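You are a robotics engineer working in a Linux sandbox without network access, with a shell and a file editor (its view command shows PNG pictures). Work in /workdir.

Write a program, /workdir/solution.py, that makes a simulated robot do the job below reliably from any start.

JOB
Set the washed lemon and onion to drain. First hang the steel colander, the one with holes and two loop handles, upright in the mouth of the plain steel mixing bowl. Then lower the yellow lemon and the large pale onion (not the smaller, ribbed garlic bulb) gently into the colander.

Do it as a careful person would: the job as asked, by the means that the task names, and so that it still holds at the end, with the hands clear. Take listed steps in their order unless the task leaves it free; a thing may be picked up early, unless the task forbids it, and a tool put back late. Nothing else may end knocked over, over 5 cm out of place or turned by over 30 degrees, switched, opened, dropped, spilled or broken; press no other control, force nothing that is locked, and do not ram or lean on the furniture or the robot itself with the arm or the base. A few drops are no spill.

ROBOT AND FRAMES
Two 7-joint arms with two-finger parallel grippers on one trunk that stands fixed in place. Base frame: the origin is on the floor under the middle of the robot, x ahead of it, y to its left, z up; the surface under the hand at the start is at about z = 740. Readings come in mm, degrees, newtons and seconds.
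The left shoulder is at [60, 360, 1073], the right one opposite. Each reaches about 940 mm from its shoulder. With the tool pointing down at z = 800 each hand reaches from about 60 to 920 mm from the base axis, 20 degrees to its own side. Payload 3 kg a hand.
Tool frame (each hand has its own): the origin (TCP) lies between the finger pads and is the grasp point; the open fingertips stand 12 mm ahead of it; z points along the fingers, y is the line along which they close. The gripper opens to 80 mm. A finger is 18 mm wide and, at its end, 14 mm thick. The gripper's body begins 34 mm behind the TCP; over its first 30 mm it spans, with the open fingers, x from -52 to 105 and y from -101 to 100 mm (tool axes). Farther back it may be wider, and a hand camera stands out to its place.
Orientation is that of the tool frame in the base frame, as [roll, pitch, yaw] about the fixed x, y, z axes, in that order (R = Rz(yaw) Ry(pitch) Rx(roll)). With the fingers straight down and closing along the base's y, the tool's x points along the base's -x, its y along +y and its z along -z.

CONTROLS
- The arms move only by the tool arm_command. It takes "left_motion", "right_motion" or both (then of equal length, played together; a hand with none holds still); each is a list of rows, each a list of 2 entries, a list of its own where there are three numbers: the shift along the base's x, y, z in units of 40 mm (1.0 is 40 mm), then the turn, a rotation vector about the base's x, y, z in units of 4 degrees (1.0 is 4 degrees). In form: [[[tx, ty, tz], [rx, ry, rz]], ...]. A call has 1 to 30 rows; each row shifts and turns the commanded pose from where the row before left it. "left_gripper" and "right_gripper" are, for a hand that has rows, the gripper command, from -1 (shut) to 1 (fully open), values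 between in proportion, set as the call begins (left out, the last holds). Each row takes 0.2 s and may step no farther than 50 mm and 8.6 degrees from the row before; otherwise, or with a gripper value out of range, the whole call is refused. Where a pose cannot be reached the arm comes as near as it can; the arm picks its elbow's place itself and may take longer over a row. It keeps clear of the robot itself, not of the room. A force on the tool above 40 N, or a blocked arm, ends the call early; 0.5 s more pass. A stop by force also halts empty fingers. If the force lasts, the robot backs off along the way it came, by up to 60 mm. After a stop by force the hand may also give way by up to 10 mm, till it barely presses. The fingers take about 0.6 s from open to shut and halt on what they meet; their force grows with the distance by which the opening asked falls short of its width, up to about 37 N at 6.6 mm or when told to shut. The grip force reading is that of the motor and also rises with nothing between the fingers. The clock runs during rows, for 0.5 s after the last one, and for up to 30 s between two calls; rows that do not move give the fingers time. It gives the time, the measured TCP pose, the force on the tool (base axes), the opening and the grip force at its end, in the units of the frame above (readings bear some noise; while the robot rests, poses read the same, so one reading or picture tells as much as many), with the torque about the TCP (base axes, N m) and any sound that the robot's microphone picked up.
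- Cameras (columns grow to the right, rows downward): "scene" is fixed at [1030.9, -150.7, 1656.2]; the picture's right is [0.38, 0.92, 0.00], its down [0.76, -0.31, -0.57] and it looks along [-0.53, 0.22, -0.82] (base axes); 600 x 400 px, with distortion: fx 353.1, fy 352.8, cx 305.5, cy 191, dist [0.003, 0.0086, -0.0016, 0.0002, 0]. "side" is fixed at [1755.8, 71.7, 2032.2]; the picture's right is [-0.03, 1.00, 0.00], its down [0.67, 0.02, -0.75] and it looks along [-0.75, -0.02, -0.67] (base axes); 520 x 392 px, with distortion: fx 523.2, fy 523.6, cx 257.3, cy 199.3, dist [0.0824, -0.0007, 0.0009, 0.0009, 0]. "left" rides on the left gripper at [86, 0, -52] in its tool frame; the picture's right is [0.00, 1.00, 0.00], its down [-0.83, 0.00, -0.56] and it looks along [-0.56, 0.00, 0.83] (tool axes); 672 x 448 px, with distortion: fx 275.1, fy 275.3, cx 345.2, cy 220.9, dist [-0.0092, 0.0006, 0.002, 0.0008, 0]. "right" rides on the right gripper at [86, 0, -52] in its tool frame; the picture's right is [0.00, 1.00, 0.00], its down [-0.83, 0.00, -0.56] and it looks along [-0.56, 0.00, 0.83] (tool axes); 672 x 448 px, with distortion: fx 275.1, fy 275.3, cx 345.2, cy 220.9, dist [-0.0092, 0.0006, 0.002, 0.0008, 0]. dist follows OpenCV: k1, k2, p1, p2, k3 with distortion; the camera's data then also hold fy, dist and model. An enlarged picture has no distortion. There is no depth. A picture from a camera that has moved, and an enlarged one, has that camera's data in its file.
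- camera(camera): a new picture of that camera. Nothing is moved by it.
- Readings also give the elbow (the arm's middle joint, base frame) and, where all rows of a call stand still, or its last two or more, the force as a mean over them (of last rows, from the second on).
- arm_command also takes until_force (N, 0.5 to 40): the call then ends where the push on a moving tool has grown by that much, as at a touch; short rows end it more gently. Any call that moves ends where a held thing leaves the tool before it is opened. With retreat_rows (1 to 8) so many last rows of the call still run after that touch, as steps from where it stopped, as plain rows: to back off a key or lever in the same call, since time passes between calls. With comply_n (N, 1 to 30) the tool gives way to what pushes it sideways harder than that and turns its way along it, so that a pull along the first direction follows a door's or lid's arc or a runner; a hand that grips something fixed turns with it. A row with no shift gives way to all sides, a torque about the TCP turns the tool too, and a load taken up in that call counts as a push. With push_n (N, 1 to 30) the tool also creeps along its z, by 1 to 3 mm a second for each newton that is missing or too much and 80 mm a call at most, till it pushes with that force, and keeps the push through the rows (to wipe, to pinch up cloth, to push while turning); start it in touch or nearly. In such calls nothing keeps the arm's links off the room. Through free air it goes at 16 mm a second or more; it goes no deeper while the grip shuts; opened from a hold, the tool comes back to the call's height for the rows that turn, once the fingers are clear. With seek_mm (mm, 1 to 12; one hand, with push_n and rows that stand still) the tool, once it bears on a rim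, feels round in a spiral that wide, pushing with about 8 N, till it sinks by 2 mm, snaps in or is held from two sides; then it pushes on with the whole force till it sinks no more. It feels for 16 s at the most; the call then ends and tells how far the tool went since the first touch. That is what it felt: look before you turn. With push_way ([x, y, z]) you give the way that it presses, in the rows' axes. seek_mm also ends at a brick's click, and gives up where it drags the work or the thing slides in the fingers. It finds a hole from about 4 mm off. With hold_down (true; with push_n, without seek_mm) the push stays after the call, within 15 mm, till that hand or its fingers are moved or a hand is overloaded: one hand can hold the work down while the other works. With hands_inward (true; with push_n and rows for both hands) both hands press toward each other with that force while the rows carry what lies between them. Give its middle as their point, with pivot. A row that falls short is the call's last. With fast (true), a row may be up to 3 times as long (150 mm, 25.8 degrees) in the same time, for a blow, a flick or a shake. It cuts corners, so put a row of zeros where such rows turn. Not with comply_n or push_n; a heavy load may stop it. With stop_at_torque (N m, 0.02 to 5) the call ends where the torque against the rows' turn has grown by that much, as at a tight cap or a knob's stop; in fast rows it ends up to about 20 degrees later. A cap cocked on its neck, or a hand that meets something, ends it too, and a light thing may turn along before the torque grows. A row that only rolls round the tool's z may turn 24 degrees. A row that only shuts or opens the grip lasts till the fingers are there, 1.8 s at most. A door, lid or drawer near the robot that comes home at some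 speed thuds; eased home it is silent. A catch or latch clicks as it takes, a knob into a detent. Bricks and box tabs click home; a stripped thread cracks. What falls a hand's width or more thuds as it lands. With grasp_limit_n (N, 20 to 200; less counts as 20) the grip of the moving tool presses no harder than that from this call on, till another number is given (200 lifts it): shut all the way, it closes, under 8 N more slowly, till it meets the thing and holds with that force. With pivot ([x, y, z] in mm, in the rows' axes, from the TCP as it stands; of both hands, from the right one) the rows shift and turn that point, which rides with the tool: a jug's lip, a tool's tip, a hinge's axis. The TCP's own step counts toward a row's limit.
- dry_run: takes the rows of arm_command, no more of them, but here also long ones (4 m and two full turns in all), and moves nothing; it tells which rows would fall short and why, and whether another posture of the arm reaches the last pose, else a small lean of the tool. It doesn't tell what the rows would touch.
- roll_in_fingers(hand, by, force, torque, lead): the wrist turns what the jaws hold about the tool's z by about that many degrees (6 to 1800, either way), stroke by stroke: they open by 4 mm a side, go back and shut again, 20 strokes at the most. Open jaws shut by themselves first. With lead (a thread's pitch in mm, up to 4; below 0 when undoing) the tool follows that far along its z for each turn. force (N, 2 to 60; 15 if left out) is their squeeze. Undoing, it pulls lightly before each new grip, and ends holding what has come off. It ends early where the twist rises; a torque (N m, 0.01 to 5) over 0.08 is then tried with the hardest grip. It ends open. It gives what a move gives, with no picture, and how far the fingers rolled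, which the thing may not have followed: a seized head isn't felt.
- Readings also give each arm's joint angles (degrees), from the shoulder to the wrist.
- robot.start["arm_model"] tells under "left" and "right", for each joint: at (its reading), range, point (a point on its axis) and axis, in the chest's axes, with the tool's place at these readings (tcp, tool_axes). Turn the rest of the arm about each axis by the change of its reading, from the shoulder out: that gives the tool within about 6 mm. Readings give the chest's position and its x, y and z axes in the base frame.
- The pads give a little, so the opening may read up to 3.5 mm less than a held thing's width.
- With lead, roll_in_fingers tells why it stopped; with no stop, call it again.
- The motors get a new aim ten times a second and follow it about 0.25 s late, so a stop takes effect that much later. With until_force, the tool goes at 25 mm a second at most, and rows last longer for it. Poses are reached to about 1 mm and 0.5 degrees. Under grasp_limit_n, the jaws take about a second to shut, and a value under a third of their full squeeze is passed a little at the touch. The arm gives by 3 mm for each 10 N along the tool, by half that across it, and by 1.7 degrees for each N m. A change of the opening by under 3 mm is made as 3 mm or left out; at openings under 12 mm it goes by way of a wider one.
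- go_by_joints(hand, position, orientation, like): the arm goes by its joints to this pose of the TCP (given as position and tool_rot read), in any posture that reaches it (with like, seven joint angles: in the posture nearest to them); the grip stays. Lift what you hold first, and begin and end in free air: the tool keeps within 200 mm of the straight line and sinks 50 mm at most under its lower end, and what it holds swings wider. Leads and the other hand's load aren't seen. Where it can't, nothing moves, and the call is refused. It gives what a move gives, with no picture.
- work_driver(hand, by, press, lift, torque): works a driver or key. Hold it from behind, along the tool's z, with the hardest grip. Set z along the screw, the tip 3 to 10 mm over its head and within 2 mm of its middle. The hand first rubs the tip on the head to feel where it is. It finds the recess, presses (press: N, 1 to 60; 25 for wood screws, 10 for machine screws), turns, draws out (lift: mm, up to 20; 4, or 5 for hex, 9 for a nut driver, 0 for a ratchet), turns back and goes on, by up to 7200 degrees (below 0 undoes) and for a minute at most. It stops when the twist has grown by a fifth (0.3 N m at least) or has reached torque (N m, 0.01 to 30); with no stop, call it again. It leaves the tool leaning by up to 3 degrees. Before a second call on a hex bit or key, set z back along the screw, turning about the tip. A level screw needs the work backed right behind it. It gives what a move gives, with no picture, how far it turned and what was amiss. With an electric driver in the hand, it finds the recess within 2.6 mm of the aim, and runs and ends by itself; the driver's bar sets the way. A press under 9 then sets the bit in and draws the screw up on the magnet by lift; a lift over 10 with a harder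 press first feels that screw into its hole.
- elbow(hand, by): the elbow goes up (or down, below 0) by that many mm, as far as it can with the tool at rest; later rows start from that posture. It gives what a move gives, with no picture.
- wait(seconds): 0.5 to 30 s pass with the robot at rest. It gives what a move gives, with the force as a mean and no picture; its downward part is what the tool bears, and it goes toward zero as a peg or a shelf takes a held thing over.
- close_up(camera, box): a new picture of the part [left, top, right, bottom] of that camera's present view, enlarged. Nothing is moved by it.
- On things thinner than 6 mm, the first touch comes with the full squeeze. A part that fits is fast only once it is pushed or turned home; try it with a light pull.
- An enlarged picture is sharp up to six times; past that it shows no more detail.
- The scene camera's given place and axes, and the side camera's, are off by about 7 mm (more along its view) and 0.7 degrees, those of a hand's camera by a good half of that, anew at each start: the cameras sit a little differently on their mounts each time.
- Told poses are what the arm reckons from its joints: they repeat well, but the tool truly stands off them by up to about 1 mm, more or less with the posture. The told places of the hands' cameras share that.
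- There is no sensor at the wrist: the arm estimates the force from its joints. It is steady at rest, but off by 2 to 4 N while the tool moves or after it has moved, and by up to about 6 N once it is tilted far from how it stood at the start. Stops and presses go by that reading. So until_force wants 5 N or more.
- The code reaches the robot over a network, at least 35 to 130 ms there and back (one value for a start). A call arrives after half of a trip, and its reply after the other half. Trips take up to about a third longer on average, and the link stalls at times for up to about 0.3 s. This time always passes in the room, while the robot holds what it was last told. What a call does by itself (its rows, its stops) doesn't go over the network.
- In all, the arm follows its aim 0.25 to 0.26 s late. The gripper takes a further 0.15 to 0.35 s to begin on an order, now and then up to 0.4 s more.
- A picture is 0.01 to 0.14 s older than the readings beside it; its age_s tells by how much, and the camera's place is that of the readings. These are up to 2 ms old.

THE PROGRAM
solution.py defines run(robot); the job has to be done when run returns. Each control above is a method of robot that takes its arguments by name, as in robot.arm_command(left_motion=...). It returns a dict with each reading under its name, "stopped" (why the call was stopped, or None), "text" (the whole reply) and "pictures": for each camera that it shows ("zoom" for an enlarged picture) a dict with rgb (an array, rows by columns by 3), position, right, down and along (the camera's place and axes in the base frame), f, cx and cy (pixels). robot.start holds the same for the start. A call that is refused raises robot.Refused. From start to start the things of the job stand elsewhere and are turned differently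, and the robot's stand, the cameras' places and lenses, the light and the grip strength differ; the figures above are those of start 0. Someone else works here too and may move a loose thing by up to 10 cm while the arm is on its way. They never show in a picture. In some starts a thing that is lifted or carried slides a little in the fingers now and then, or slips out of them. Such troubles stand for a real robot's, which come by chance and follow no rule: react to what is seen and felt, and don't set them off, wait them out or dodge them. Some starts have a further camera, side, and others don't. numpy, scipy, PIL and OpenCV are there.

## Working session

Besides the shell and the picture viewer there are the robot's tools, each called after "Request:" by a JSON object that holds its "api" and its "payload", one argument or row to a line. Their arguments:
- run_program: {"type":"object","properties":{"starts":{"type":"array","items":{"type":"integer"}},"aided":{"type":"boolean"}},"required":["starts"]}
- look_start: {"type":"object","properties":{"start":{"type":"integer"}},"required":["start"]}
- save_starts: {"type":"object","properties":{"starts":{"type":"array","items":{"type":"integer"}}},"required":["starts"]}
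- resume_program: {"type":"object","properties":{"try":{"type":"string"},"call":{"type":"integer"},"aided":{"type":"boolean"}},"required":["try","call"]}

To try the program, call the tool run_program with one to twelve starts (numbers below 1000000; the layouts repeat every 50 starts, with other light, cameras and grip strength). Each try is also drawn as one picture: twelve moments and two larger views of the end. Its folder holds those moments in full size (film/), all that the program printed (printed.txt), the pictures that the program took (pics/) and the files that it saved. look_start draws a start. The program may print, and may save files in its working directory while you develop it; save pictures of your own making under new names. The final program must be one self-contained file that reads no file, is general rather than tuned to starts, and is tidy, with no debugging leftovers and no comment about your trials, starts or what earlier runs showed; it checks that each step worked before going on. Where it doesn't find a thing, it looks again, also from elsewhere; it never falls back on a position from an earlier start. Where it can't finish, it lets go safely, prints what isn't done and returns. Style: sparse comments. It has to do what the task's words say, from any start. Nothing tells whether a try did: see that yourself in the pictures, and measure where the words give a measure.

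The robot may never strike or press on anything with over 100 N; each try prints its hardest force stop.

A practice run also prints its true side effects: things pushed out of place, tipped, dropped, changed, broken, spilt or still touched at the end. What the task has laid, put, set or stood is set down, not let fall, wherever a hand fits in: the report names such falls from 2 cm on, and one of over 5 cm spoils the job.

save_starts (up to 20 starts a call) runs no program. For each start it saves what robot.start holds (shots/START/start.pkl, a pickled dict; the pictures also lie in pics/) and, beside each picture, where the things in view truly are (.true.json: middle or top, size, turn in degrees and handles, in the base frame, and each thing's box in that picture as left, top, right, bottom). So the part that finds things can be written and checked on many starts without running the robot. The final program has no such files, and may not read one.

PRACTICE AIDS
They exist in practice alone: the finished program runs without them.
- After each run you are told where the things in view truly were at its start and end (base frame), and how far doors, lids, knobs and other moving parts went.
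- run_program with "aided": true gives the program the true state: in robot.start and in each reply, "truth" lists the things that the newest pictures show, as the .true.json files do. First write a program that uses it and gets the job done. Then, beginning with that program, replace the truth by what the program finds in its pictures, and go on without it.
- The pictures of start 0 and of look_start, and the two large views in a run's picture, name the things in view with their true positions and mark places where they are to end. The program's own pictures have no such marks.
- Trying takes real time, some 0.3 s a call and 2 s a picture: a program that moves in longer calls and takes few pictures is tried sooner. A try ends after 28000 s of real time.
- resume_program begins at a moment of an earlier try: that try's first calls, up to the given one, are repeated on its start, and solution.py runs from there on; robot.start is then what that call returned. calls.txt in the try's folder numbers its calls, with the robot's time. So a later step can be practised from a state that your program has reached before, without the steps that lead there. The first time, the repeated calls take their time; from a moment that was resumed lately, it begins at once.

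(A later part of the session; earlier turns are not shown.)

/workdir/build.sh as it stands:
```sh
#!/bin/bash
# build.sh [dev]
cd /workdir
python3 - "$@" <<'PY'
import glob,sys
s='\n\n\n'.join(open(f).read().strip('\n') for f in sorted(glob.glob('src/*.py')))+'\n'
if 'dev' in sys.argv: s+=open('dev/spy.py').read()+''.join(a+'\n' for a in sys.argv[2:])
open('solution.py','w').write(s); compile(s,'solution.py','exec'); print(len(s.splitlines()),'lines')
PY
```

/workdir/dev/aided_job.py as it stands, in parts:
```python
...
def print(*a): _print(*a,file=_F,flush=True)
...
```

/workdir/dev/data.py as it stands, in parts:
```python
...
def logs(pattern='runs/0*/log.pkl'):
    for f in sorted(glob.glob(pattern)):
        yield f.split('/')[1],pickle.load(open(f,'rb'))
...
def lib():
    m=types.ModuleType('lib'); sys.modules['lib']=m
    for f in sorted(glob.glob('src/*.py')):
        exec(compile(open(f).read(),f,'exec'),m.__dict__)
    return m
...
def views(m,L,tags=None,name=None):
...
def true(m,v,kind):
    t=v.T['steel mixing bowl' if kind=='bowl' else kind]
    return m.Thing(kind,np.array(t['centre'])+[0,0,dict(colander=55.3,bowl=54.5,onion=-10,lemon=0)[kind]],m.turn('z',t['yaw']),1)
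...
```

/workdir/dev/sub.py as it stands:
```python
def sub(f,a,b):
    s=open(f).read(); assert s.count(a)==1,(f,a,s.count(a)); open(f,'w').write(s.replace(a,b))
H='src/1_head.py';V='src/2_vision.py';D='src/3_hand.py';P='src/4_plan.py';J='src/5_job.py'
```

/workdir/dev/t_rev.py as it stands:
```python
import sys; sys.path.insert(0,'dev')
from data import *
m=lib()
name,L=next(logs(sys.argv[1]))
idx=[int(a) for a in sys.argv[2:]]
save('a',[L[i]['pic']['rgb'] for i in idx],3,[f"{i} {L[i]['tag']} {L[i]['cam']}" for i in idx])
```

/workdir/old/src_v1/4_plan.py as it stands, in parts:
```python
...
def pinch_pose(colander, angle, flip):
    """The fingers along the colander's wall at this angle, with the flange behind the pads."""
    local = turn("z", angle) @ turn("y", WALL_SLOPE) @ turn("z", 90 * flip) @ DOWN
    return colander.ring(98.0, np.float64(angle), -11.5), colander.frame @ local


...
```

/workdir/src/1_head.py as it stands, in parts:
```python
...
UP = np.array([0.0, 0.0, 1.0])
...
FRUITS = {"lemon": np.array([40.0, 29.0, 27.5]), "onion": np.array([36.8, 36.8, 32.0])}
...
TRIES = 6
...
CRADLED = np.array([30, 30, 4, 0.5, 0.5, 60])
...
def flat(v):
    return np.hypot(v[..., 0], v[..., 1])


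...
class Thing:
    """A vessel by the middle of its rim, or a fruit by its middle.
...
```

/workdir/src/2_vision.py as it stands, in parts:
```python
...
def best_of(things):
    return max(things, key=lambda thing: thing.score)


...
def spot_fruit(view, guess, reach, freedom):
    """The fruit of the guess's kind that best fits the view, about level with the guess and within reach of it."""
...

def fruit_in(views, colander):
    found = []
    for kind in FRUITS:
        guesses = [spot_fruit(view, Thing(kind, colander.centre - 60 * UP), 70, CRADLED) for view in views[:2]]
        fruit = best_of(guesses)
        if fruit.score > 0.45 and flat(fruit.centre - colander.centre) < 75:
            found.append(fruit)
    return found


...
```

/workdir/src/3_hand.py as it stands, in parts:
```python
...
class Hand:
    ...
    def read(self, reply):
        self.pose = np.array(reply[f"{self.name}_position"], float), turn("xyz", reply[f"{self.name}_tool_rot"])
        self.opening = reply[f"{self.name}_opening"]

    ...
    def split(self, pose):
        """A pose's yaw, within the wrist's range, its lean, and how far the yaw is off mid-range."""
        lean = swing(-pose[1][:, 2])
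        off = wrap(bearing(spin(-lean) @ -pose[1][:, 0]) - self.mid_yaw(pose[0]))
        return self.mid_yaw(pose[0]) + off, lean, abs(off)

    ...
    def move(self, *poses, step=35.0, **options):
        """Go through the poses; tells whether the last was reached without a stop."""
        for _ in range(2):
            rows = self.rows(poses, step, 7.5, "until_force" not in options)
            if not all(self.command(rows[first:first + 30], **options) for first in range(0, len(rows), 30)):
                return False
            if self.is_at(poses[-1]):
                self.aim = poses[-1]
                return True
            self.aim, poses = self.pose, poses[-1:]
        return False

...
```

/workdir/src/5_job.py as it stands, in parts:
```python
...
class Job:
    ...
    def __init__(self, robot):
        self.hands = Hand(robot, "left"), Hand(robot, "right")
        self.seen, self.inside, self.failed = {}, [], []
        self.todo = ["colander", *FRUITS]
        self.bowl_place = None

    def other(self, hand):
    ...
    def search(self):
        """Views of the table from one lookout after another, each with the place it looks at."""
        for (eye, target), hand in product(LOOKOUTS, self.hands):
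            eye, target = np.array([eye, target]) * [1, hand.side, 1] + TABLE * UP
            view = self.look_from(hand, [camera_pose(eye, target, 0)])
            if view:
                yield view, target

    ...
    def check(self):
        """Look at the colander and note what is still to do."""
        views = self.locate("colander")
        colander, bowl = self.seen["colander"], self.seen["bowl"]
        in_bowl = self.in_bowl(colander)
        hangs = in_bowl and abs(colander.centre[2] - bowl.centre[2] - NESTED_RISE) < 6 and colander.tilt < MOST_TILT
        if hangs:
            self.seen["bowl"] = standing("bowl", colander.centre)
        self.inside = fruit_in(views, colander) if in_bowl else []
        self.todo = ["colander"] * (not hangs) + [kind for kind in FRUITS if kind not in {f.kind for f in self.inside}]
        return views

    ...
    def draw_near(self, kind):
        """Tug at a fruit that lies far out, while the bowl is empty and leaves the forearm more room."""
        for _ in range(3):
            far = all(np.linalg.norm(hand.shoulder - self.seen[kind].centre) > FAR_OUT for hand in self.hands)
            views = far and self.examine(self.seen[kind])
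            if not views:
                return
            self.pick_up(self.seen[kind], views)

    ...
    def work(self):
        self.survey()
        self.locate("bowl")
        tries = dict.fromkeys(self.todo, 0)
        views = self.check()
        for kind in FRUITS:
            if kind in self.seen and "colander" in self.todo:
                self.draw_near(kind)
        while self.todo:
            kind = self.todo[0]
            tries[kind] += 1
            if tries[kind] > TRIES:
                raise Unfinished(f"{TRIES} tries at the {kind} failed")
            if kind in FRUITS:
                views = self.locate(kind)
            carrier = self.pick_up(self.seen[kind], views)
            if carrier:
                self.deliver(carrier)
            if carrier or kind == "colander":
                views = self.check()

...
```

```bash
cd /workdir && sed -n 24,50p dev/data.py; ls dev; python3 dev/t_rev.py 'runs/039_start89/log.pkl' 38 39; cut -c1-170 runs/039_start182/dev.txt | grep -v "holes\|    fit" | sed -n 11,30p
```

```text
def views(m,L,tags=None,name=None):
    T={}
    for e in L:
        e['seen']={t['name'] for t in e['truth'] or []}; T.update({t['name']:t for t in e['truth'] or []}); e['truth']=list(T.values())
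    H={n:m.Camera() for n in('left','right')}
    for n,h in H.items():
        if (name,n) in CAL: h.twist=m.spin(CAL[name,n][0]); h.mount=CAL[name,n][1]
        for e in [e for e in L if e['cam']==n and e['tag']!='start'][:1]: mkview(m,e,h).hues
    return H,[mkview(m,e,H[e['cam']]) for e in L if e['cam'] in H and (tags is None or tags(e['tag']))]
def true(m,v,kind):
    t=v.T['steel mixing bowl' if kind=='bowl' else kind]
    return m.Thing(kind,np.array(t['centre'])+[0,0,dict(colander=55.3,bowl=54.5,onion=-10,lemon=0)[kind]],m.turn('z',t['yaw']),1)
def draw(v,P,im=None,c=(255,0,0)):
    im=v.rgb.copy() if im is None else im
    for p in v.project(P):
        if abs(p).max()<2000: cv2.circle(im,(int(p[0]+.5),int(p[1]+.5)),0,c,-1)
    return im
def horizon(m,v,f): return f.outline(v.position,np.arange(0,360,3.0))
after.sh
aided_job.py
base.py
calib.pkl
data.py
ev.sh
exp_tug.py
mont.py
prof.py
rel.py
rel2.py
rel3.py
spy.py
sub.py
t_arm.py
t_arm2.py
t_arm3.py
t_cal.py
t_cal2.py
t_cal3.py
t_cal4.py
t_cal5.py
t_close.py
t_drift.py
t_far.py
t_far2.py
t_far3.py
t_fruit.py
t_gap.py
t_inplace.py
t_inplace2.py
t_low.py
t_low2.py
t_own.py
t_ownload.py
t_pads.py
t_pinch.py
t_rev.py
t_slid.py
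t_watch.py
tab.py
  42.0 check ['colander', 'lemon', 'onion'] col[520.0, 159.0, 796.0]t0 bow[539.0, -259.0, 795.0]t0 lem[820.0, -174.0, 768.0]t0 oni[927.0, -154.0, 779.0]t0
  42.0 examine onion [ 936.3 -159.3  769. ] pic 10
  54.7   -> onion [ 927.7 -154.1  769.1] s1.00 tilt0.1 yaw0 | err [ 0.7 -0.1  0.1] yaw-2 T0 0.3s
  54.7 examine onion [ 927.7 -154.1  769.1] pic 12
  62.3   -> onion [ 928.  -153.9  769.1] s1.00 tilt0.0 yaw0 | err [1.  0.1 0.1] yaw-2 T0 0.3s
  62.3 examine onion [ 928.  -153.9  769.1] pic 14
  69.9   -> onion [ 927.7 -154.2  769.1] s1.00 tilt0.0 yaw-0 | err [ 0.7 -0.2  0.1] yaw-2 T0 0.3s
  69.9 plans 32 0.4s left c-825 [613.9 131.7 840. ] yaw-106 lean[ 3.3 11.5]
  69.9 plans 26 0.4s right c-832 [607.8 115.8 840. ] yaw64 lean[ 5.3 10.8]
  69.9 approach right colander [607.8 115.8 840. ] yaw64 lean[ 5.3 10.8] pic 16
  79.8   -> None
  82.4 examine colander [519.7 158.8 851.5] pic 18
  94.7   -> colander [544.4  68.2 851.5] s1.00 tilt0.0 yaw72 | err [-0.6 -0.8  0.2] yaw0 T0 0.3s
  94.7 check ['colander', 'lemon', 'onion'] col[545.0, 69.0, 796.0]t0 bow[539.0, -259.0, 795.0]t0 lem[820.0, -174.0, 768.0]t0 oni[927.0, -154.0, 779.0]t0
  94.7 plans 32 0.5s left c-826 [451.2  98.5 840. ] yaw-108 lean[ -3.7 -11.4]
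  94.7 plans 28 0.5s right c-838 [637.6  37.9 840. ] yaw72 lean[ 3.7 11.4]
  98.2 approach right colander [637.6  37.9 840. ] yaw72 lean[ 3.7 11.4] pic 20
 109.9   -> [ 0.  98.2  9.1]
 112.1 take True 2.7 call 69 force 39.7 [1.0, -1.5, 2.2] [16.2, 49.5, 21.6, 80.8, -8.2, 59.7, -35.3]
 120.5 review right [ 630.8 -292.8 1022. ] 2.7 pic 23 load colander [ 538.5 -258.5 1028.9] s1.00 tilt2.7 yaw70 | err [-2.5  0.5  0.6] yaw-0 T3
```

View /workdir/view/a.png

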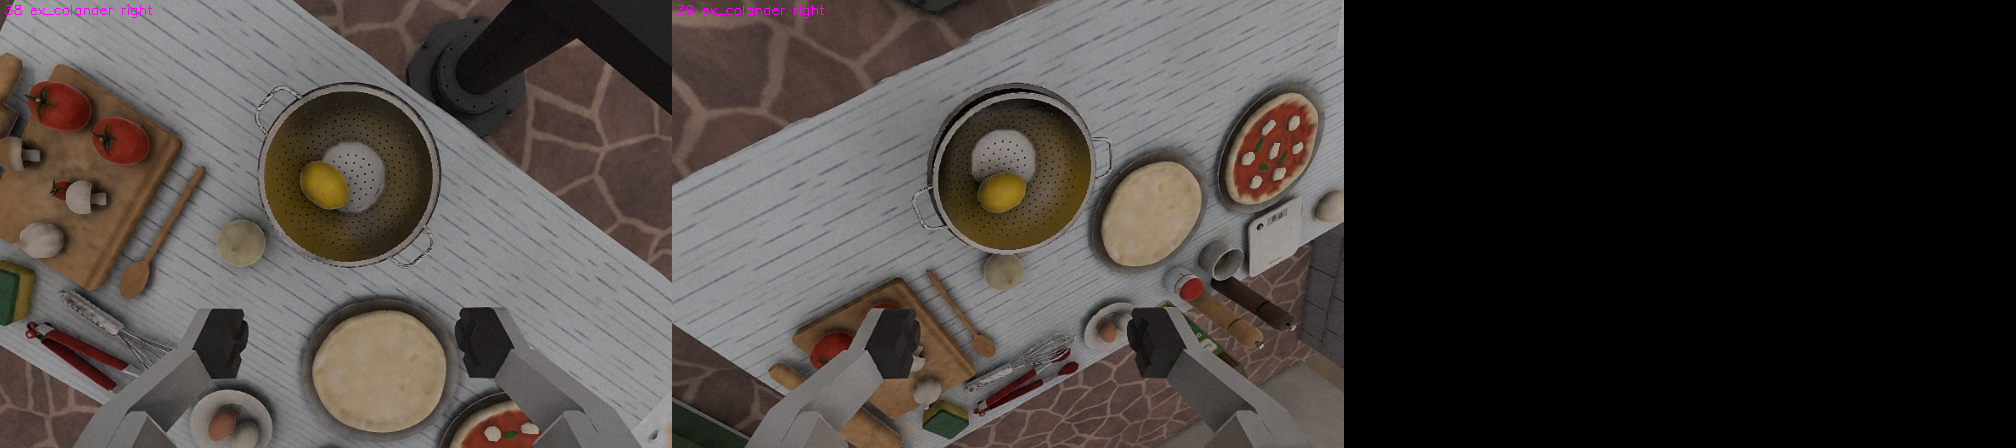

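```bash
cd /workdir && cat > dev/t_inside.py <<'E'
import sys; sys.path.insert(0,'dev')
from data import *
m=lib(); pos=[];neg=[]
for name,L in logs(sys.argv[1]):
    if not any(e['truth'] for e in L): continue
    H,V=views(m,L,lambda t:t=='ex_colander',name)
    for v in V:
        if not all(k in v.T for k in('colander','lemon','onion')) or 'colander' not in v.seen: continue
        c=true(m,v,'colander')
        if abs(c.centre[2]-863)>6 or np.linalg.norm(v.position-c.centre)>420: continue
        for k in m.FRUITS:
            f=m.spot_fruit(v,m.Thing(k,c.centre-60*m.UP),70,m.CRADLED); t=true(m,v,k)
            ins=m.flat(t.centre-c.centre)<80; near=m.flat(f.centre-c.centre)<75
            if ins: pos.append((round(f.score*near,2),k,name,round(m.flat(f.centre-t.centre),0)))
            elif near: neg.append((round(f.score,2),k,name))
print(len(pos),sorted(pos)[:14]); print(len(neg),sorted(neg)[::-1][:14])
E
(python3 dev/t_inside.py 'runs/0[01]*/log.pkl' > /tmp/i1.txt 2>&1 &  python3 dev/t_inside.py 'runs/0[23]*/log.pkl' > /tmp/i2.txt 2>&1; wait); sed 's/np.float64//g' /tmp/i1.txt /tmp/i2.txt
```

```text
Traceback (most recent call last):
  File "/workdir/dev/t_inside.py", line 6, in <module>
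    H,V=views(m,L,lambda t:t=='ex_colander',name)
        ~~~~~^^^^^^^^^^^^^^^^^^^^^^^^^^^^^^^^^^^^
  File "/workdir/dev/data.py", line 31, in views
    for e in [e for e in L if e['cam']==n and e['tag']!='start'][:1]: mkview(m,e,h).hues
                                                                      ~~~~~~^^^^^^^
  File "/workdir/dev/data.py", line 21, in mkview
    n=e['cam']; pose=(np.array(e['read'][n+'_position'],float),m.turn('xyz',e['read'][n+'_tool_rot']))
                               ~~~~~~~~~^^^^^^^^^^^^^^^
KeyError: 'left_position'
304 [((0.68), 'lemon', '025_start73', (9.0)), ((0.81), 'lemon', '028_start108', (6.0)), ((0.82), 'lemon', '025_start73', (5.0)), ((0.82), 'lemon', '034_start8', (7.0)), ((0.82), 'lemon', '039_start108', (9.0)), ((0.83), 'lemon', '028_start108', (8.0)), ((0.84), 'lemon', '039_start108', (9.0)), ((0.84), 'onion', '026_start101', (4.0)), ((0.86), 'lemon', '034_start8', (9.0)), ((0.86), 'onion', '026_start102', (9.0)), ((0.87), 'lemon', '037_start139', (2.0)), ((0.88), 'lemon', '037_start82', (4.0)), ((0.88), 'onion', '025_start62', (10.0)), ((0.88), 'onion', '025_start68', (12.0))]
370 [((0.46), 'onion', '039_start89'), ((0.42), 'onion', '037_start58'), ((0.38), 'onion', '024_start61'), ((0.37), 'onion', '037_start71'), ((0.36), 'onion', '024_start61'), ((0.34), 'onion', '039_start89'), ((0.33), 'onion', '025_start63'), ((0.33), 'onion', '024_start50'), ((0.32), 'onion', '037_start58'), ((0.32), 'onion', '034_start8'), ((0.32), 'onion', '024_start61'), ((0.31), 'onion', '026_start76'), ((0.31), 'onion', '024_start50'), ((0.3), 'onion', '025_start71')]
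```

```bash
cd /workdir && python3 - <<'E'
import sys; sys.path.insert(0,'dev')
from sub import *
sub(V,"""def fruit_in(views, colander):
    found = []
    for kind in FRUITS:
        guesses = [spot_fruit(view, Thing(kind, colander.centre - 60 * UP), 70, CRADLED) for view in views[:2]]
        fruit = best_of(guesses)
        if fruit.score > 0.45 and flat(fruit.centre - colander.centre) < 75:
            found.append(fruit)
    return found
""","""def fruit_in(views, colander, kinds):
    guesses = [Thing(kind, colander.centre - 60 * UP) for kind in kinds]
    found = [best_of(spot_fruit(view, guess, 70, CRADLED) for view in views[:2]) for guess in guesses]
    return [fruit for fruit in found if fruit.score > 0.65 and flat(fruit.centre - colander.centre) < 75]
""")
sub(J,"""        self.inside = fruit_in(views, colander) if in_bowl else []
""","""        self.inside = fruit_in(views, colander, filter(self.tries.get, FRUITS)) if in_bowl else []
""")
sub(J,"""        self.todo = ["colander", *FRUITS]
""","""        self.todo = ["colander", *FRUITS]
        self.tries = dict.fromkeys(self.todo, 0)
""")
sub(J,"""        tries = dict.fromkeys(self.todo, 0)
        views = self.check()
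""","""        views = self.check()
""")
sub(J,"""            tries[kind] += 1
            if tries[kind] > TRIES:""","""            self.tries[kind] += 1
            if self.tries[kind] > TRIES:""")
sub(J,"""        for _ in range(3):
            far =""","""        for _ in range(2):
            far =""")
E
cat > dev/verdict.py <<'E'
import sys,re,glob,numpy as np
for d in sorted(glob.glob(f'runs/{sys.argv[1]}_*')):
    t=open(d+'/dev.txt').read(); l=[x for x in t.splitlines() if ' END ' in x][-1]
    P={k:np.array(eval(v)) for k,v in re.findall(r'(col|bow|lem|oni)(\[.*?\])',l)}
    ok=len(P)==4 and np.hypot(*(P['col']-P['bow'])[:2])<12 and all(np.hypot(*(P[k]-P['col'])[:2])<60 and 785<P[k][2]<830 for k in('lem','oni'))
    ev=[x.strip()[:110] for x in t.splitlines() if re.search(r'DRY|SLID|DRIFT|PUT BACK|SOUND|-> None|take False|left the tool|calib False|Error|DRAWN|TUGGED|move failed',x)]
    print(d[5:],'OK' if ok else 'BAD',l.split()[0],'s',*ev[:int(sys.argv[2]) if len(sys.argv)>2 else 5],sep=' | ')
E
./build.sh dev
```

```text
1277 lines
```

Request:
{"api": "run_program", "payload": {
  "starts": [289,200,201,202,203,204,205,206,207,209,210,211],
  "aided": true
}}

```text
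start 289: the program ran to its end; ended at 269 s after 146 calls; force stops 0; side effects: none; picture: runs/040_start289/film.png
truly, at the start (base frame, mm): colander middle [514.0, 176.0, 796.0], turned -99.0 degrees; mixing bowl top [590.0, -170.0, 744.0], turned 0.0 degrees; lemon middle [929.0, -151.0, 768.0], turned -106.0 degrees; onion middle [770.0, -254.0, 779.0], turned -140.0 degrees; steel mixing bowl middle [590.0, -170.0, 795.0], turned 0.0 degrees
truly, at the end (base frame, mm): colander middle [590.0, -170.0, 808.0], turned -98.0 degrees; mixing bowl top [590.0, -170.0, 744.0], turned 0.0 degrees; lemon middle [552.0, -182.0, 799.0], turned -88.0 degrees; onion middle [582.0, -131.0, 807.0], turned -102.0 degrees
truly, parts that move: dial turns from 0 (shut) to 355 (open) degrees: 0 at the start, 0 to 0 on the way, 0 at the end
The colander hangs in the bowl, with the lemon and the onion in it.

start 200: the program ran to its end; ended at 232 s after 126 calls; force stops 0; side effects: none; picture: runs/040_start200/film.png
truly, at the start (base frame, mm): colander middle [470.0, 200.0, 796.0], turned 90.0 degrees; mixing bowl top [417.0, -159.0, 744.0], turned 7.0 degrees; lemon middle [727.0, -210.0, 768.0], turned 179.0 degrees; onion middle [832.0, -179.0, 779.0], turned -157.0 degrees; tomato middle [632.0, -424.0, 788.0]; steel mixing bowl middle [417.0, -159.0, 795.0], turned 7.0 degrees; piece of mozzarella middle [673.0, 409.0, 754.0], turned 114.0 degrees; mushroom middle [737.0, -434.0, 782.0], turned 37.0 degrees; piece of mozzarella middle [720.0, 359.0, 754.0], turned 71.0 degrees; basil leaf middle [704.0, 391.0, 752.0], turned 140.0 degrees; wooden spoon middle [740.0, -326.0, 747.0], turned 0.0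 degrees; tomato middle [638.0, -520.0, 788.0]
truly, at the end (base frame, mm): colander middle [417.0, -159.0, 808.0], turned 89.0 degrees; lemon middle [389.0, -134.0, 799.0], turned -153.0 degrees; onion middle [416.0, -190.0, 813.0], turned -57.0 degrees; tomato middle [632.0, -424.0, 788.0]; steel mixing bowl middle [417.0, -159.0, 795.0], turned 7.0 degrees; tomato middle [638.0, -520.0, 788.0]
The colander hangs in the bowl, with the lemon and the onion in it.

start 201: the program ran to its end; ended at 236 s after 127 calls; force stops 0; side effects: none; picture: runs/040_start201/film.png
truly, at the start (base frame, mm): colander middle [570.0, 200.0, 796.0], turned 90.0 degrees; mixing bowl top [522.0, -141.0, 744.0], turned 0.0 degrees; lemon middle [830.0, -80.0, 768.0], turned -3.0 degrees; onion middle [803.0, -180.0, 779.0], turned 126.0 degrees; steel mixing bowl middle [522.0, -141.0, 795.0], turned 0.0 degrees; piece of mozzarella middle [773.0, 409.0, 754.0], turned 114.0 degrees; piece of mozzarella middle [820.0, 359.0, 754.0], turned 71.0 degrees; basil leaf middle [804.0, 391.0, 752.0], turned 140.0 degrees; plain pizza base middle [840.0, 120.0, 750.0], turned 80.0 degrees; tomato middle [732.0, -424.0, 788.0]
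truly, at the end (base frame, mm): colander middle [521.0, -141.0, 808.0], turned 110.0 degrees; mixing bowl top [522.0, -141.0, 744.0], turned 0.0 degrees; lemon middle [488.0, -141.0, 799.0], turned 17.0 degrees; onion middle [547.0, -165.0, 815.0], turned 152.0 degrees
truly, parts that move: dial turns from 0 (shut) to 355 (open) degrees: 0 at the start, 0 to 0 on the way, 0 at the end
The colander hangs in the bowl, with the lemon and the onion in it.

start 202: the program ran to its end; ended at 248 s after 139 calls; force stops 0; side effects: none; picture: runs/040_start202/film.png
truly, at the start (base frame, mm): colander middle [470.0, 200.0, 796.0], turned 90.0 degrees; mixing bowl top [457.0, -225.0, 744.0], turned -174.0 degrees; lemon middle [771.0, -250.0, 768.0], turned -171.0 degrees; onion middle [644.0, -218.0, 779.0], turned 63.0 degrees; steel mixing bowl middle [457.0, -225.0, 795.0], turned -174.0 degrees; tomato middle [632.0, -424.0, 788.0]; mushroom middle [737.0, -434.0, 782.0], turned 37.0 degrees; tomato middle [638.0, -520.0, 788.0]; wooden spoon middle [740.0, -326.0, 747.0], turned 0.0 degrees; cherry tomato middle [750.0, -470.0, 776.0], turned 30.0 degrees; plain pizza base middle [740.0, 120.0, 750.0], turned 80.0 degrees; pizza pan middle [740.0, 120.0, 747.0], turned 0.0 degrees; wooden board middle [740.0, -475.0, 751.0], turned 0.0 degrees
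truly, at the end (base frame, mm): colander middle [455.0, -225.0, 808.0], turned 110.0 degrees; mixing bowl top [455.0, -225.0, 744.0], turned -175.0 degrees; lemon middle [420.0, -214.0, 798.0], turned -125.0 degrees; onion middle [480.0, -241.0, 813.0], turned 17.0 degrees; steel mixing bowl middle [455.0, -225.0, 795.0], turned -175.0 degrees; tomato middle [632.0, -424.0, 788.0]; tomato middle [638.0, -520.0, 788.0]
The colander hangs in the bowl, with the lemon and the onion in it.

start 203: the program ran to its end; ended at 273 s after 160 calls; force stops 0; side effects: none; picture: runs/040_start203/film.png
truly, at the start (base frame, mm): colander middle [419.0, 234.0, 796.0], turned -95.0 degrees; mixing bowl top [455.0, -106.0, 744.0], turned -84.0 degrees; lemon middle [658.0, -108.0, 768.0], turned -92.0 degrees; onion middle [761.0, -212.0, 779.0], turned 98.0 degrees; steel mixing bowl middle [455.0, -106.0, 795.0], turned -84.0 degrees; tomato middle [632.0, -424.0, 788.0]; piece of mozzarella middle [673.0, 409.0, 754.0], turned 114.0 degrees; basil leaf middle [704.0, 391.0, 752.0], turned 140.0 degrees; piece of mozzarella middle [720.0, 359.0, 754.0], turned 71.0 degrees; wooden spoon middle [740.0, -326.0, 747.0], turned 0.0 degrees; mushroom middle [737.0, -434.0, 782.0], turned 37.0 degrees; piece of mozzarella middle [694.0, 475.0, 754.0], turned 167.0 degrees; piece of mozzarella middle [734.0, 427.0, 754.0], turned 160.0 degrees; margherita pizza middle [740.0, 425.0, 750.0], turned 40.0 degrees; pizza pan middle [740.0, 425.0, 747.0], turned 0.0 degrees; basil leaf middle [764.0, 405.0, 752.0], turned 50.0 degrees
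truly, at the end (base frame, mm): colander middle [457.0, -107.0, 808.0], turned -80.0 degrees; mixing bowl top [457.0, -107.0, 744.0], turned -89.0 degrees; lemon middle [421.0, -96.0, 800.0], turned -99.0 degrees; onion middle [485.0, -97.0, 812.0], turned 162.0 degrees; tomato middle [632.0, -424.0, 788.0]; tomato middle [638.0, -520.0, 788.0]
truly, parts that move: dial turns from 0 (shut) to 355 (open) degrees: 0 at the start, 0 to 0 on the way, 0 at the end
The colander hangs in the bowl, with the lemon and the onion in it.

start 204: the program ran to its end; ended at 244 s after 127 calls; force stops 0; side effects: none; picture: runs/040_start204/film.png
truly, at the start (base frame, mm): colander middle [520.0, 200.0, 796.0], turned 90.0 degrees; mixing bowl top [504.0, -224.0, 744.0], turned -99.0 degrees; lemon middle [860.0, -184.0, 768.0], turned 62.0 degrees; onion middle [711.0, -179.0, 779.0], turned -111.0 degrees; steel mixing bowl middle [504.0, -224.0, 795.0], turned -99.0 degrees; tomato middle [682.0, -424.0, 788.0]; mushroom middle [787.0, -434.0, 782.0], turned 37.0 degrees; wooden spoon middle [790.0, -326.0, 747.0], turned 0.0 degrees; tomato middle [688.0, -520.0, 788.0]; plain pizza base middle [790.0, 120.0, 750.0], turned 80.0 degrees; cherry tomato middle [800.0, -470.0, 776.0], turned 30.0 degrees; pizza pan middle [790.0, 120.0, 747.0], turned 0.0 degrees; piece of mozzarella middle [770.0, 359.0, 754.0], turned 71.0 degrees
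truly, at the end (base frame, mm): colander middle [503.0, -225.0, 808.0], turned 131.0 degrees; mixing bowl top [504.0, -224.0, 744.0], turned -99.0 degrees; lemon middle [469.0, -222.0, 798.0], turned 75.0 degrees; onion middle [537.0, -220.0, 816.0], turned -40.0 degrees; steel mixing bowl middle [504.0, -224.0, 795.0], turned -99.0 degrees; tomato middle [682.0, -424.0, 788.0]
truly, parts that move: dial turns from 0 (shut) to 355 (open) degrees: 0 at the start, 0 to 0 on the way, 0 at the end
The colander hangs in the bowl, with the lemon and the onion in it.

start 205: the program ran to its end; ended at 233 s after 127 calls; force stops 0; side effects: none; picture: runs/040_start205/film.png
truly, at the start (base frame, mm): colander middle [397.0, 173.0, 796.0], turned 91.0 degrees; mixing bowl top [422.0, -157.0, 744.0], turned 17.0 degrees; lemon middle [733.0, -218.0, 768.0], turned 62.0 degrees; onion middle [836.0, -101.0, 779.0], turned 173.0 degrees; piece of mozzarella middle [720.0, 359.0, 754.0], turned 71.0 degrees; piece of mozzarella middle [673.0, 409.0, 754.0], turned 114.0 degrees; basil leaf middle [704.0, 391.0, 752.0], turned 140.0 degrees; piece of mozzarella middle [734.0, 427.0, 754.0], turned 160.0 degrees; basil leaf middle [764.0, 405.0, 752.0], turned 50.0 degrees; piece of mozzarella middle [788.0, 379.0, 754.0], turned 54.0 degrees; margherita pizza middle [740.0, 425.0, 750.0], turned 40.0 degrees; pizza pan middle [740.0, 425.0, 747.0], turned 0.0 degrees; steel mixing bowl middle [422.0, -157.0, 795.0], turned 17.0 degrees; piece of mozzarella middle [694.0, 475.0, 754.0], turned 167.0 degrees; plain pizza base middle [740.0, 120.0, 750.0], turned 80.0 degrees; pizza pan middle [740.0, 120.0, 747.0], turned 0.0 degrees
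truly, at the end (base frame, mm): colander middle [421.0, -157.0, 808.0], turned 92.0 degrees; mixing bowl top [422.0, -157.0, 744.0], turned 18.0 degrees; lemon middle [388.0, -150.0, 797.0], turned 53.0 degrees; onion middle [452.0, -169.0, 815.0], turned -129.0 degrees; tomato middle [632.0, -424.0, 788.0]; steel mixing bowl middle [422.0, -157.0, 795.0], turned 18.0 degrees; tomato middle [638.0, -520.0, 788.0]
truly, parts that move: dial turns from 0 (shut) to 355 (open) degrees: 0 at the start, 0 to 0 on the way, 0 at the end
The colander hangs in the bowl, with the lemon and the onion in it.

start 206: the program ran to its end; ended at 234 s after 126 calls; force stops 0; side effects: none; picture: runs/040_start206/film.png
truly, at the start (base frame, mm): colander middle [509.0, 163.0, 796.0], turned 84.0 degrees; mixing bowl top [590.0, -120.0, 744.0], turned 0.0 degrees; lemon middle [797.0, -143.0, 768.0], turned -136.0 degrees; onion middle [632.0, -333.0, 779.0], turned 174.0 degrees; steel mixing bowl middle [590.0, -120.0, 795.0], turned 0.0 degrees; tomato middle [732.0, -424.0, 788.0]; piece of mozzarella middle [773.0, 409.0, 754.0], turned 114.0 degrees
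truly, at the end (base frame, mm): colander middle [590.0, -120.0, 808.0], turned 129.0 degrees; mixing bowl top [590.0, -120.0, 744.0], turned 0.0 degrees; lemon middle [558.0, -120.0, 799.0], turned -123.0 degrees; onion middle [624.0, -126.0, 815.0], turned 74.0 degrees
truly, parts that move: dial turns from 0 (shut) to 355 (open) degrees: 0 at the start, 0 to 0 on the way, 0 at the end
The colander hangs in the bowl, with the lemon and the onion in it.

start 207: the program ran to its end; ended at 225 s after 126 calls; force stops 0; side effects: none; picture: runs/040_start207/film.png
truly, at the start (base frame, mm): colander middle [470.0, 200.0, 796.0], turned 90.0 degrees; mixing bowl top [462.0, -171.0, 744.0], turned 180.0 degrees; lemon middle [763.0, -116.0, 768.0], turned -104.0 degrees; onion middle [674.0, -142.0, 779.0], turned -179.0 degrees; steel mixing bowl middle [462.0, -171.0, 795.0], turned 180.0 degrees; tomato middle [632.0, -424.0, 788.0]; wooden spoon middle [740.0, -326.0, 747.0], turned 0.0 degrees; mushroom middle [737.0, -434.0, 782.0], turned 37.0 degrees
truly, at the end (base frame, mm): colander middle [462.0, -171.0, 808.0], turned 90.0 degrees; mixing bowl top [462.0, -171.0, 744.0], turned 179.0 degrees; lemon middle [426.0, -172.0, 797.0], turned -96.0 degrees; onion middle [491.0, -157.0, 815.0], turned -149.0 degrees; tomato middle [632.0, -424.0, 788.0]; steel mixing bowl middle [462.0, -171.0, 795.0], turned 179.0 degrees; tomato middle [638.0, -520.0, 788.0]
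truly, parts that move: dial turns from 0 (shut) to 355 (open) degrees: 0 at the start, 0 to 0 on the way, 0 at the end
The colander hangs in the bowl, with the lemon and the onion in it.

start 209: the program ran to its end; ended at 269 s after 142 calls; force stops 0; side effects: none; picture: runs/040_start209/film.png
truly, at the start (base frame, mm): colander middle [520.0, 250.0, 796.0], turned 90.0 degrees; mixing bowl top [493.0, -88.0, 744.0], turned -16.0 degrees; lemon middle [873.0, -84.0, 768.0], turned -30.0 degrees; onion middle [723.0, -152.0, 779.0], turned -82.0 degrees; steel mixing bowl middle [493.0, -88.0, 795.0], turned -16.0 degrees; tomato middle [682.0, -374.0, 788.0]; mushroom middle [787.0, -384.0, 782.0], turned 37.0 degrees; wooden spoon middle [790.0, -276.0, 747.0], turned 0.0 degrees; tomato middle [688.0, -470.0, 788.0]; cherry tomato middle [800.0, -420.0, 776.0], turned 30.0 degrees; piece of mozzarella middle [723.0, 459.0, 754.0], turned 114.0 degrees; wooden board middle [790.0, -425.0, 751.0], turned 0.0 degrees; basil leaf middle [754.0, 441.0, 752.0], turned 140.0 degrees; piece of mozzarella middle [770.0, 409.0, 754.0], turned 71.0 degrees
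truly, at the end (base frame, mm): colander middle [493.0, -88.0, 808.0], turned 90.0 degrees; lemon middle [462.0, -110.0, 799.0], turned -70.0 degrees; onion middle [519.0, -74.0, 814.0], turned 54.0 degrees
truly, parts that move: dial turns from 0 (shut) to 355 (open) degrees: 0 at the start, 0 to 0 on the way, 0 at the end
The colander hangs in the bowl, with the lemon and the onion in it.

start 210: the program ran to its end; ended at 237 s after 126 calls; force stops 0; side effects: none; picture: runs/040_start210/film.png
truly, at the start (base frame, mm): colander middle [520.0, 150.0, 796.0], turned 90.0 degrees; mixing bowl top [478.0, -134.0, 744.0], turned 6.0 degrees; lemon middle [658.0, -162.0, 768.0], turned 72.0 degrees; onion middle [581.0, -351.0, 779.0], turned 150.0 degrees; steel mixing bowl middle [478.0, -134.0, 795.0], turned 6.0 degrees; piece of mozzarella middle [723.0, 359.0, 754.0], turned 114.0 degrees; piece of mozzarella middle [770.0, 309.0, 754.0], turned 71.0 degrees; basil leaf middle [754.0, 341.0, 752.0], turned 140.0 degrees; piece of mozzarella middle [784.0, 377.0, 754.0], turned 160.0 degrees; piece of mozzarella middle [744.0, 425.0, 754.0], turned 167.0 degrees; margherita pizza middle [790.0, 375.0, 750.0], turned 40.0 degrees; basil leaf middle [814.0, 355.0, 752.0], turned 50.0 degrees; plain pizza base middle [790.0, 70.0, 750.0], turned 80.0 degrees; pizza pan middle [790.0, 375.0, 747.0], turned 0.0 degrees; pizza pan middle [790.0, 70.0, 747.0], turned 0.0 degrees; piece of mozzarella middle [838.0, 329.0, 754.0], turned 54.0 degrees
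truly, at the end (base frame, mm): colander middle [478.0, -134.0, 808.0], turned 90.0 degrees; mixing bowl top [478.0, -134.0, 744.0], turned 6.0 degrees; lemon middle [441.0, -131.0, 797.0], turned 81.0 degrees; onion middle [495.0, -110.0, 813.0], turned -114.0 degrees
truly, parts that move: dial turns from 0 (shut) to 355 (open) degrees: 0 at the start, 0 to 0 on the way, 0 at the end
The colander hangs in the bowl, with the lemon and the onion in it.

start 211: the program ran to its end; ended at 238 s after 129 calls; force stops 0; side effects: none; picture: runs/040_start211/film.png
truly, at the start (base frame, mm): colander middle [412.0, 134.0, 796.0], turned 80.0 degrees; mixing bowl top [469.0, -155.0, 744.0], turned -91.0 degrees; lemon middle [759.0, -143.0, 768.0], turned 94.0 degrees; onion middle [805.0, -293.0, 779.0], turned 102.0 degrees; steel mixing bowl middle [469.0, -155.0, 795.0], turned -91.0 degrees; piece of mozzarella middle [720.0, 309.0, 754.0], turned 71.0 degrees; piece of mozzarella middle [673.0, 359.0, 754.0], turned 114.0 degrees; basil leaf middle [704.0, 341.0, 752.0], turned 140.0 degrees; plain pizza base middle [740.0, 70.0, 750.0], turned 80.0 degrees; pizza pan middle [740.0, 70.0, 747.0], turned 0.0 degrees; piece of mozzarella middle [734.0, 377.0, 754.0], turned 160.0 degrees; basil leaf middle [764.0, 355.0, 752.0], turned 50.0 degrees; piece of mozzarella middle [788.0, 329.0, 754.0], turned 54.0 degrees; margherita pizza middle [740.0, 375.0, 750.0], turned 40.0 degrees; pizza pan middle [740.0, 375.0, 747.0], turned 0.0 degrees; piece of mozzarella middle [694.0, 425.0, 754.0], turned 167.0 degrees
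truly, at the end (base frame, mm): colander middle [468.0, -155.0, 808.0], turned 79.0 degrees; mixing bowl top [469.0, -155.0, 744.0], turned -92.0 degrees; lemon middle [431.0, -160.0, 798.0], turned 93.0 degrees; onion middle [490.0, -135.0, 811.0], turned 163.0 degrees; tomato middle [632.0, -474.0, 788.0]; steel mixing bowl middle [469.0, -155.0, 795.0], turned -92.0 degrees; tomato middle [638.0, -570.0, 788.0]
truly, parts that move: dial turns from 0 (shut) to 355 (open) degrees: 0 at the start, 0 to 0 on the way, 0 at the end
The colander hangs in the bowl, with the lemon and the onion in it.
```

```bash
cd /workdir && python3 dev/verdict.py 040
```

```text
040_start200 | OK | 232.5 | s
040_start201 | OK | 235.8 | s
040_start202 | OK | 248.2 | s | 50.1   -> None
040_start203 | OK | 273.2 | s | 74.6   move failed left [ 554.4 -104.3  904.7] goal [ 553.3 -105.8  896.1] 0.5 | 85.6   move failed left [ 554.  -106.   904.6] goal [ 553.3 -105.8  896.1] 0.2 | 96.7   move failed left [ 553.6 -105.4  904.4] goal [ 553.3 -105.8  896.1] 0.1 | 100.5   SLID colander [ 456.7 -111.   989.2] s0.72 tilt20.6 yaw90 | err [-17.3  -1.   -2.1] yaw0 T19 | 100.5   DRIFT [ 8.3 -0.9 -0. ] was bowl [ 454.9 -105.8  849.7] s1.00 tilt0.0 yaw-0 | err [-2.1  2.2  0.2] yaw8
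040_start204 | OK | 243.8 | s
040_start205 | OK | 233.4 | s
040_start206 | OK | 234.3 | s
040_start207 | OK | 224.7 | s | 204.3   move failed right [ 485.8 -153.6  829.4] goal [ 484.6 -153.1  821.8] 0.1
040_start209 | OK | 268.9 | s | 50.5   -> None
040_start210 | OK | 236.5 | s
040_start211 | OK | 237.8 | s
040_start289 | OK | 269.0 | s | 77.4   TUGGED 53.3 [1.4, 0.9, -1.2] [5.3, 72.0, 13.8, 51.8, -9.1, 40.0, -55.4]
```

```bash
cd /workdir && cut -c1-200 runs/040_start203/dev.txt | grep -v "holes" | sed -n 13,55p; cut -c1-200 runs/040_start207/dev.txt | grep -v "holes\|    fit" | tail -18
```

```text
  42.0 plans 25 0.4s right c-832 [514.  210.6 840.2] yaw76 lean[ 2.9 11.6]
  42.0 approach left colander [516.7 227.5 840.2] yaw-94 lean[ 0.8 12. ] pic 10
  45.2     fit colander [419.5 234.7 851.7] s0.96 tilt0.0 yaw86 | err [0.5 0.7 0.4] yaw1 T0
  50.0     fit colander [419.4 235.  851.7] s0.82 tilt0.0 yaw86 | err [0.4 1.  0.4] yaw1 T0
  52.5     fit colander [420.  237.  851.7] s0.58 tilt0.0 yaw86 | err [1.  3.  0.4] yaw1 T0
  52.5   -> [  0.  -98.2   9.1]
  54.6 take True 2.9 call 35 force 30.3 [0.4, 0.4, 1.3] [16.3, 16.4, -0.9, 133.5, 3.9, 41.9, -82.1]
  62.9 review left [ 554.3 -104.7 1023.8] 5.0 pic 13 load colander [ 455.9 -104.3 1031. ] s1.00 tilt2.5 yaw90 | err [-19.1   3.7  36.7] yaw-0 T19
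  67.3   -> True
  74.6   STOP 43 left [554.4, -104.3, 904.7] 5.0 stopped in row 26 (left hand): the force on the tool changed by as much as was asked; the commanded pose now l
  74.6   move failed left [ 554.4 -104.3  904.7] goal [ 553.3 -105.8  896.1] 0.5
  78.5 review left [ 553.  -106.8 1021.1] 5.0 pic 15 load colander [ 454.6 -107.4 1027.8] s1.00 tilt2.8 yaw90 | err [-19.4   2.6  36.5] yaw0 T19
  78.5   -> True
  85.6   STOP 49 left [554.0, -106.0, 904.6] 5.0 stopped in row 26 (left hand): the force on the tool changed by as much as was asked; the commanded pose now l
  85.6   move failed left [ 554.  -106.   904.6] goal [ 553.3 -105.8  896.1] 0.2
  89.5 review left [ 552.  -106.2 1021.4] 5.0 pic 17 load colander [ 453.6 -106.6 1028.3] s1.00 tilt2.7 yaw90 | err [-19.4   2.4  37. ] yaw0 T19
  89.5   -> True
  96.7   STOP 55 left [553.6, -105.4, 904.4] 5.0 stopped in row 26 (left hand): the force on the tool changed by as much as was asked; the commanded pose now l
  96.7   move failed left [ 553.6 -105.4  904.4] goal [ 553.3 -105.8  896.1] 0.1
 100.5 review left [ 552.2 -106.3 1021.5] 5.0 pic 19 load colander [ 453.8 -106.6 1028.2] s1.00 tilt2.8 yaw90 | err [-20.2   3.4  36.9] yaw0 T19
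 100.5   SLID colander [ 456.7 -111.   989.2] s0.72 tilt20.6 yaw90 | err [-17.3  -1.   -2.1] yaw0 T19
 100.5   DRIFT [ 8.3 -0.9 -0. ] was bowl [ 454.9 -105.8  849.7] s1.00 tilt0.0 yaw-0 | err [-2.1  2.2  0.2] yaw88 T0
 100.5   -> False
 105.2 review left [ 560.5  -85.6 1021.7] 5.0 pic 21 load colander [ 462.  -107.5 1019.7] s0.72 tilt3.0 yaw100 | err [-0.  -0.5  0.4] yaw-0 T2
 106.1   DRIFT [-5.9 -0.2  0. ] was bowl [ 463.2 -106.7  849.7] s1.00 tilt0.0 yaw-0 | err [6.2 1.3 0.2] yaw88 T0
 106.1   -> False
 109.9 review left [ 555.2  -85.3 1020.9] 5.0 pic 23 load colander [ 456.7 -107.  1018.9] s0.72 tilt3.0 yaw100 | err [-0.3 -1.   0.6] yaw-0 T2
 110.8   -> True
 117.6 review left [555.  -85.7 899.1] 5.0 pic 25 load colander [ 456.5 -107.4  897.1] s0.72 tilt3.0 yaw100 | err [-0.5 -0.4  0.8] yaw-0 T2
 117.6   -> True
 121.8 release left [554.9 -85.9 869.1] 5.0 [ 456.4 -107.6  867.1] call 78
 121.8   truth col[457.0, -107.0, 811.0]t2 bow[457.0, -108.0, 795.0]t0 lem[658.0, -108.0, 768.0]t0 oni[761.0, -212.0, 779.0]t0
 125.5 examine colander [ 456.4 -107.6  867.1] pic 28
 138.4   -> colander [ 454.2 -108.2  862.7] s1.00 tilt2.7 yaw100 | err [-2.8 -1.2 -0.6] yaw0 T3 1.0s
 138.4 check ['lemon', 'onion'] col[457.0, -107.0, 808.0]t3 bow[457.0, -107.0, 795.0]t0 lem[658.0, -108.0, 768.0]t0 oni[761.0, -212.0, 779.0]t0
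 138.4 examine lemon [ 658.6 -112.9  768.2] pic 30
 146.3   -> lemon [ 658.4 -111.1  768. ] s1.00 tilt0.1 yaw90 | err [ 0.4 -3.1  0. ] yaw2 T0 0.4s
 146.3 plans 110 1.6s left c38 [ 658.8 -110.8  770. ] yaw-60 lean[-7.5 13. ]
 146.3 plans 233 1.6s right c22 [ 659.  -110.3  770.4] yaw68 lean[-17.7  15.2]
 146.3 approach right lemon [ 659.  -110.3  770.4] yaw68 lean[-17.7  15.2] pic 32
 153.4     fit lemon [ 658.5 -111.4  767.9] s1.00 tilt0.1 yaw86 | err [ 0.5 -3.4 -0.1] yaw-2 T0
 157.7     fit lemon [ 658.1 -112.   767.6] s0.85 tilt0.1 yaw87 | err [ 0.1 -4.  -0.4] yaw-1 T0
 161.1     fit lemon [ 659.2 -109.2  767.5] s0.87 tilt0.1 yaw81 | err [ 1.2 -1.2 -0.5] yaw-7 T0
 180.1   -> [ 0.  -0.   4.5]
 182.2 take True 73.0 call 104 force 25.6 [-1.0, -2.5, 2.0] [18.1, 57.0, -9.3, 75.4, 37.4, 78.2, 33.4]
 186.0 plans 10 0.4s right c823 [ 484.6 -153.1  826. ] yaw-12 lean[ 5.8 -8.6]
 190.9 review right [ 485.5 -153.8  939.9] 73.0 pic 35 load onion [ 486.1 -153.3  935.5] s1.00 tilt45.3 yaw35 | err [5.1 0.7 3.5] yaw-1 T46
 190.9 in_place True 0.2s
 190.9   -> True
 195.1 review right [ 486.  -153.9  857. ] 72.4 pic 36 load onion [ 486.7 -153.4  852.6] s1.00 tilt45.8 yaw35 | err [4.7 0.6 4.6] yaw1 T46
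 199.7   -> True
 204.3   STOP 115 right [485.8, -153.6, 829.4] 72.4 stopped in row 17 (right hand): the force on the tool changed by as much as was asked; the commanded pose now 
 204.3   move failed right [ 485.8 -153.6  829.4] goal [ 484.6 -153.1  821.8] 0.1
 204.3 release right [ 485.8 -153.6  829.4] 72.4 [ 486.5 -153.1  825. ] call 115
 204.3   truth col[462.0, -171.0, 808.0]t4 bow[462.0, -171.0, 795.0]t0 lem[426.0, -172.0, 797.0]t23 oni[482.0, -154.0, 831.0]t46
 208.2 examine colander [ 456.9 -169.5  863. ] pic 39
 220.9   -> colander [ 457.2 -169.6  863.4] s1.00 tilt4.0 yaw90 | err [-4.8  1.4  0.1] yaw-0 T4 1.0s
 220.9 check [] col[462.0, -171.0, 808.0]t4 bow[462.0, -171.0, 795.0]t0 lem[426.0, -172.0, 797.0]t23 oni[491.0, -157.0, 815.0]t31
 220.9   inside lemon [ 424.7 -173.9  802.1] s0.97 tilt0.0 yaw86 | err [-1.3 -1.9  5.1] yaw2 T23
 220.9   inside onion [ 497.5 -155.8  804.3] s0.99 tilt0.0 yaw-0 | err [ 6.5  1.2 -0.7] yaw-31 T31
 224.7 END 126 calls 41 pics col[462.0, -171.0, 808.0]t4 bow[462.0, -171.0, 795.0]t0 lem[426.0, -172.0, 797.0]t23 oni[491.0, -157.0, 815.0]t31
```

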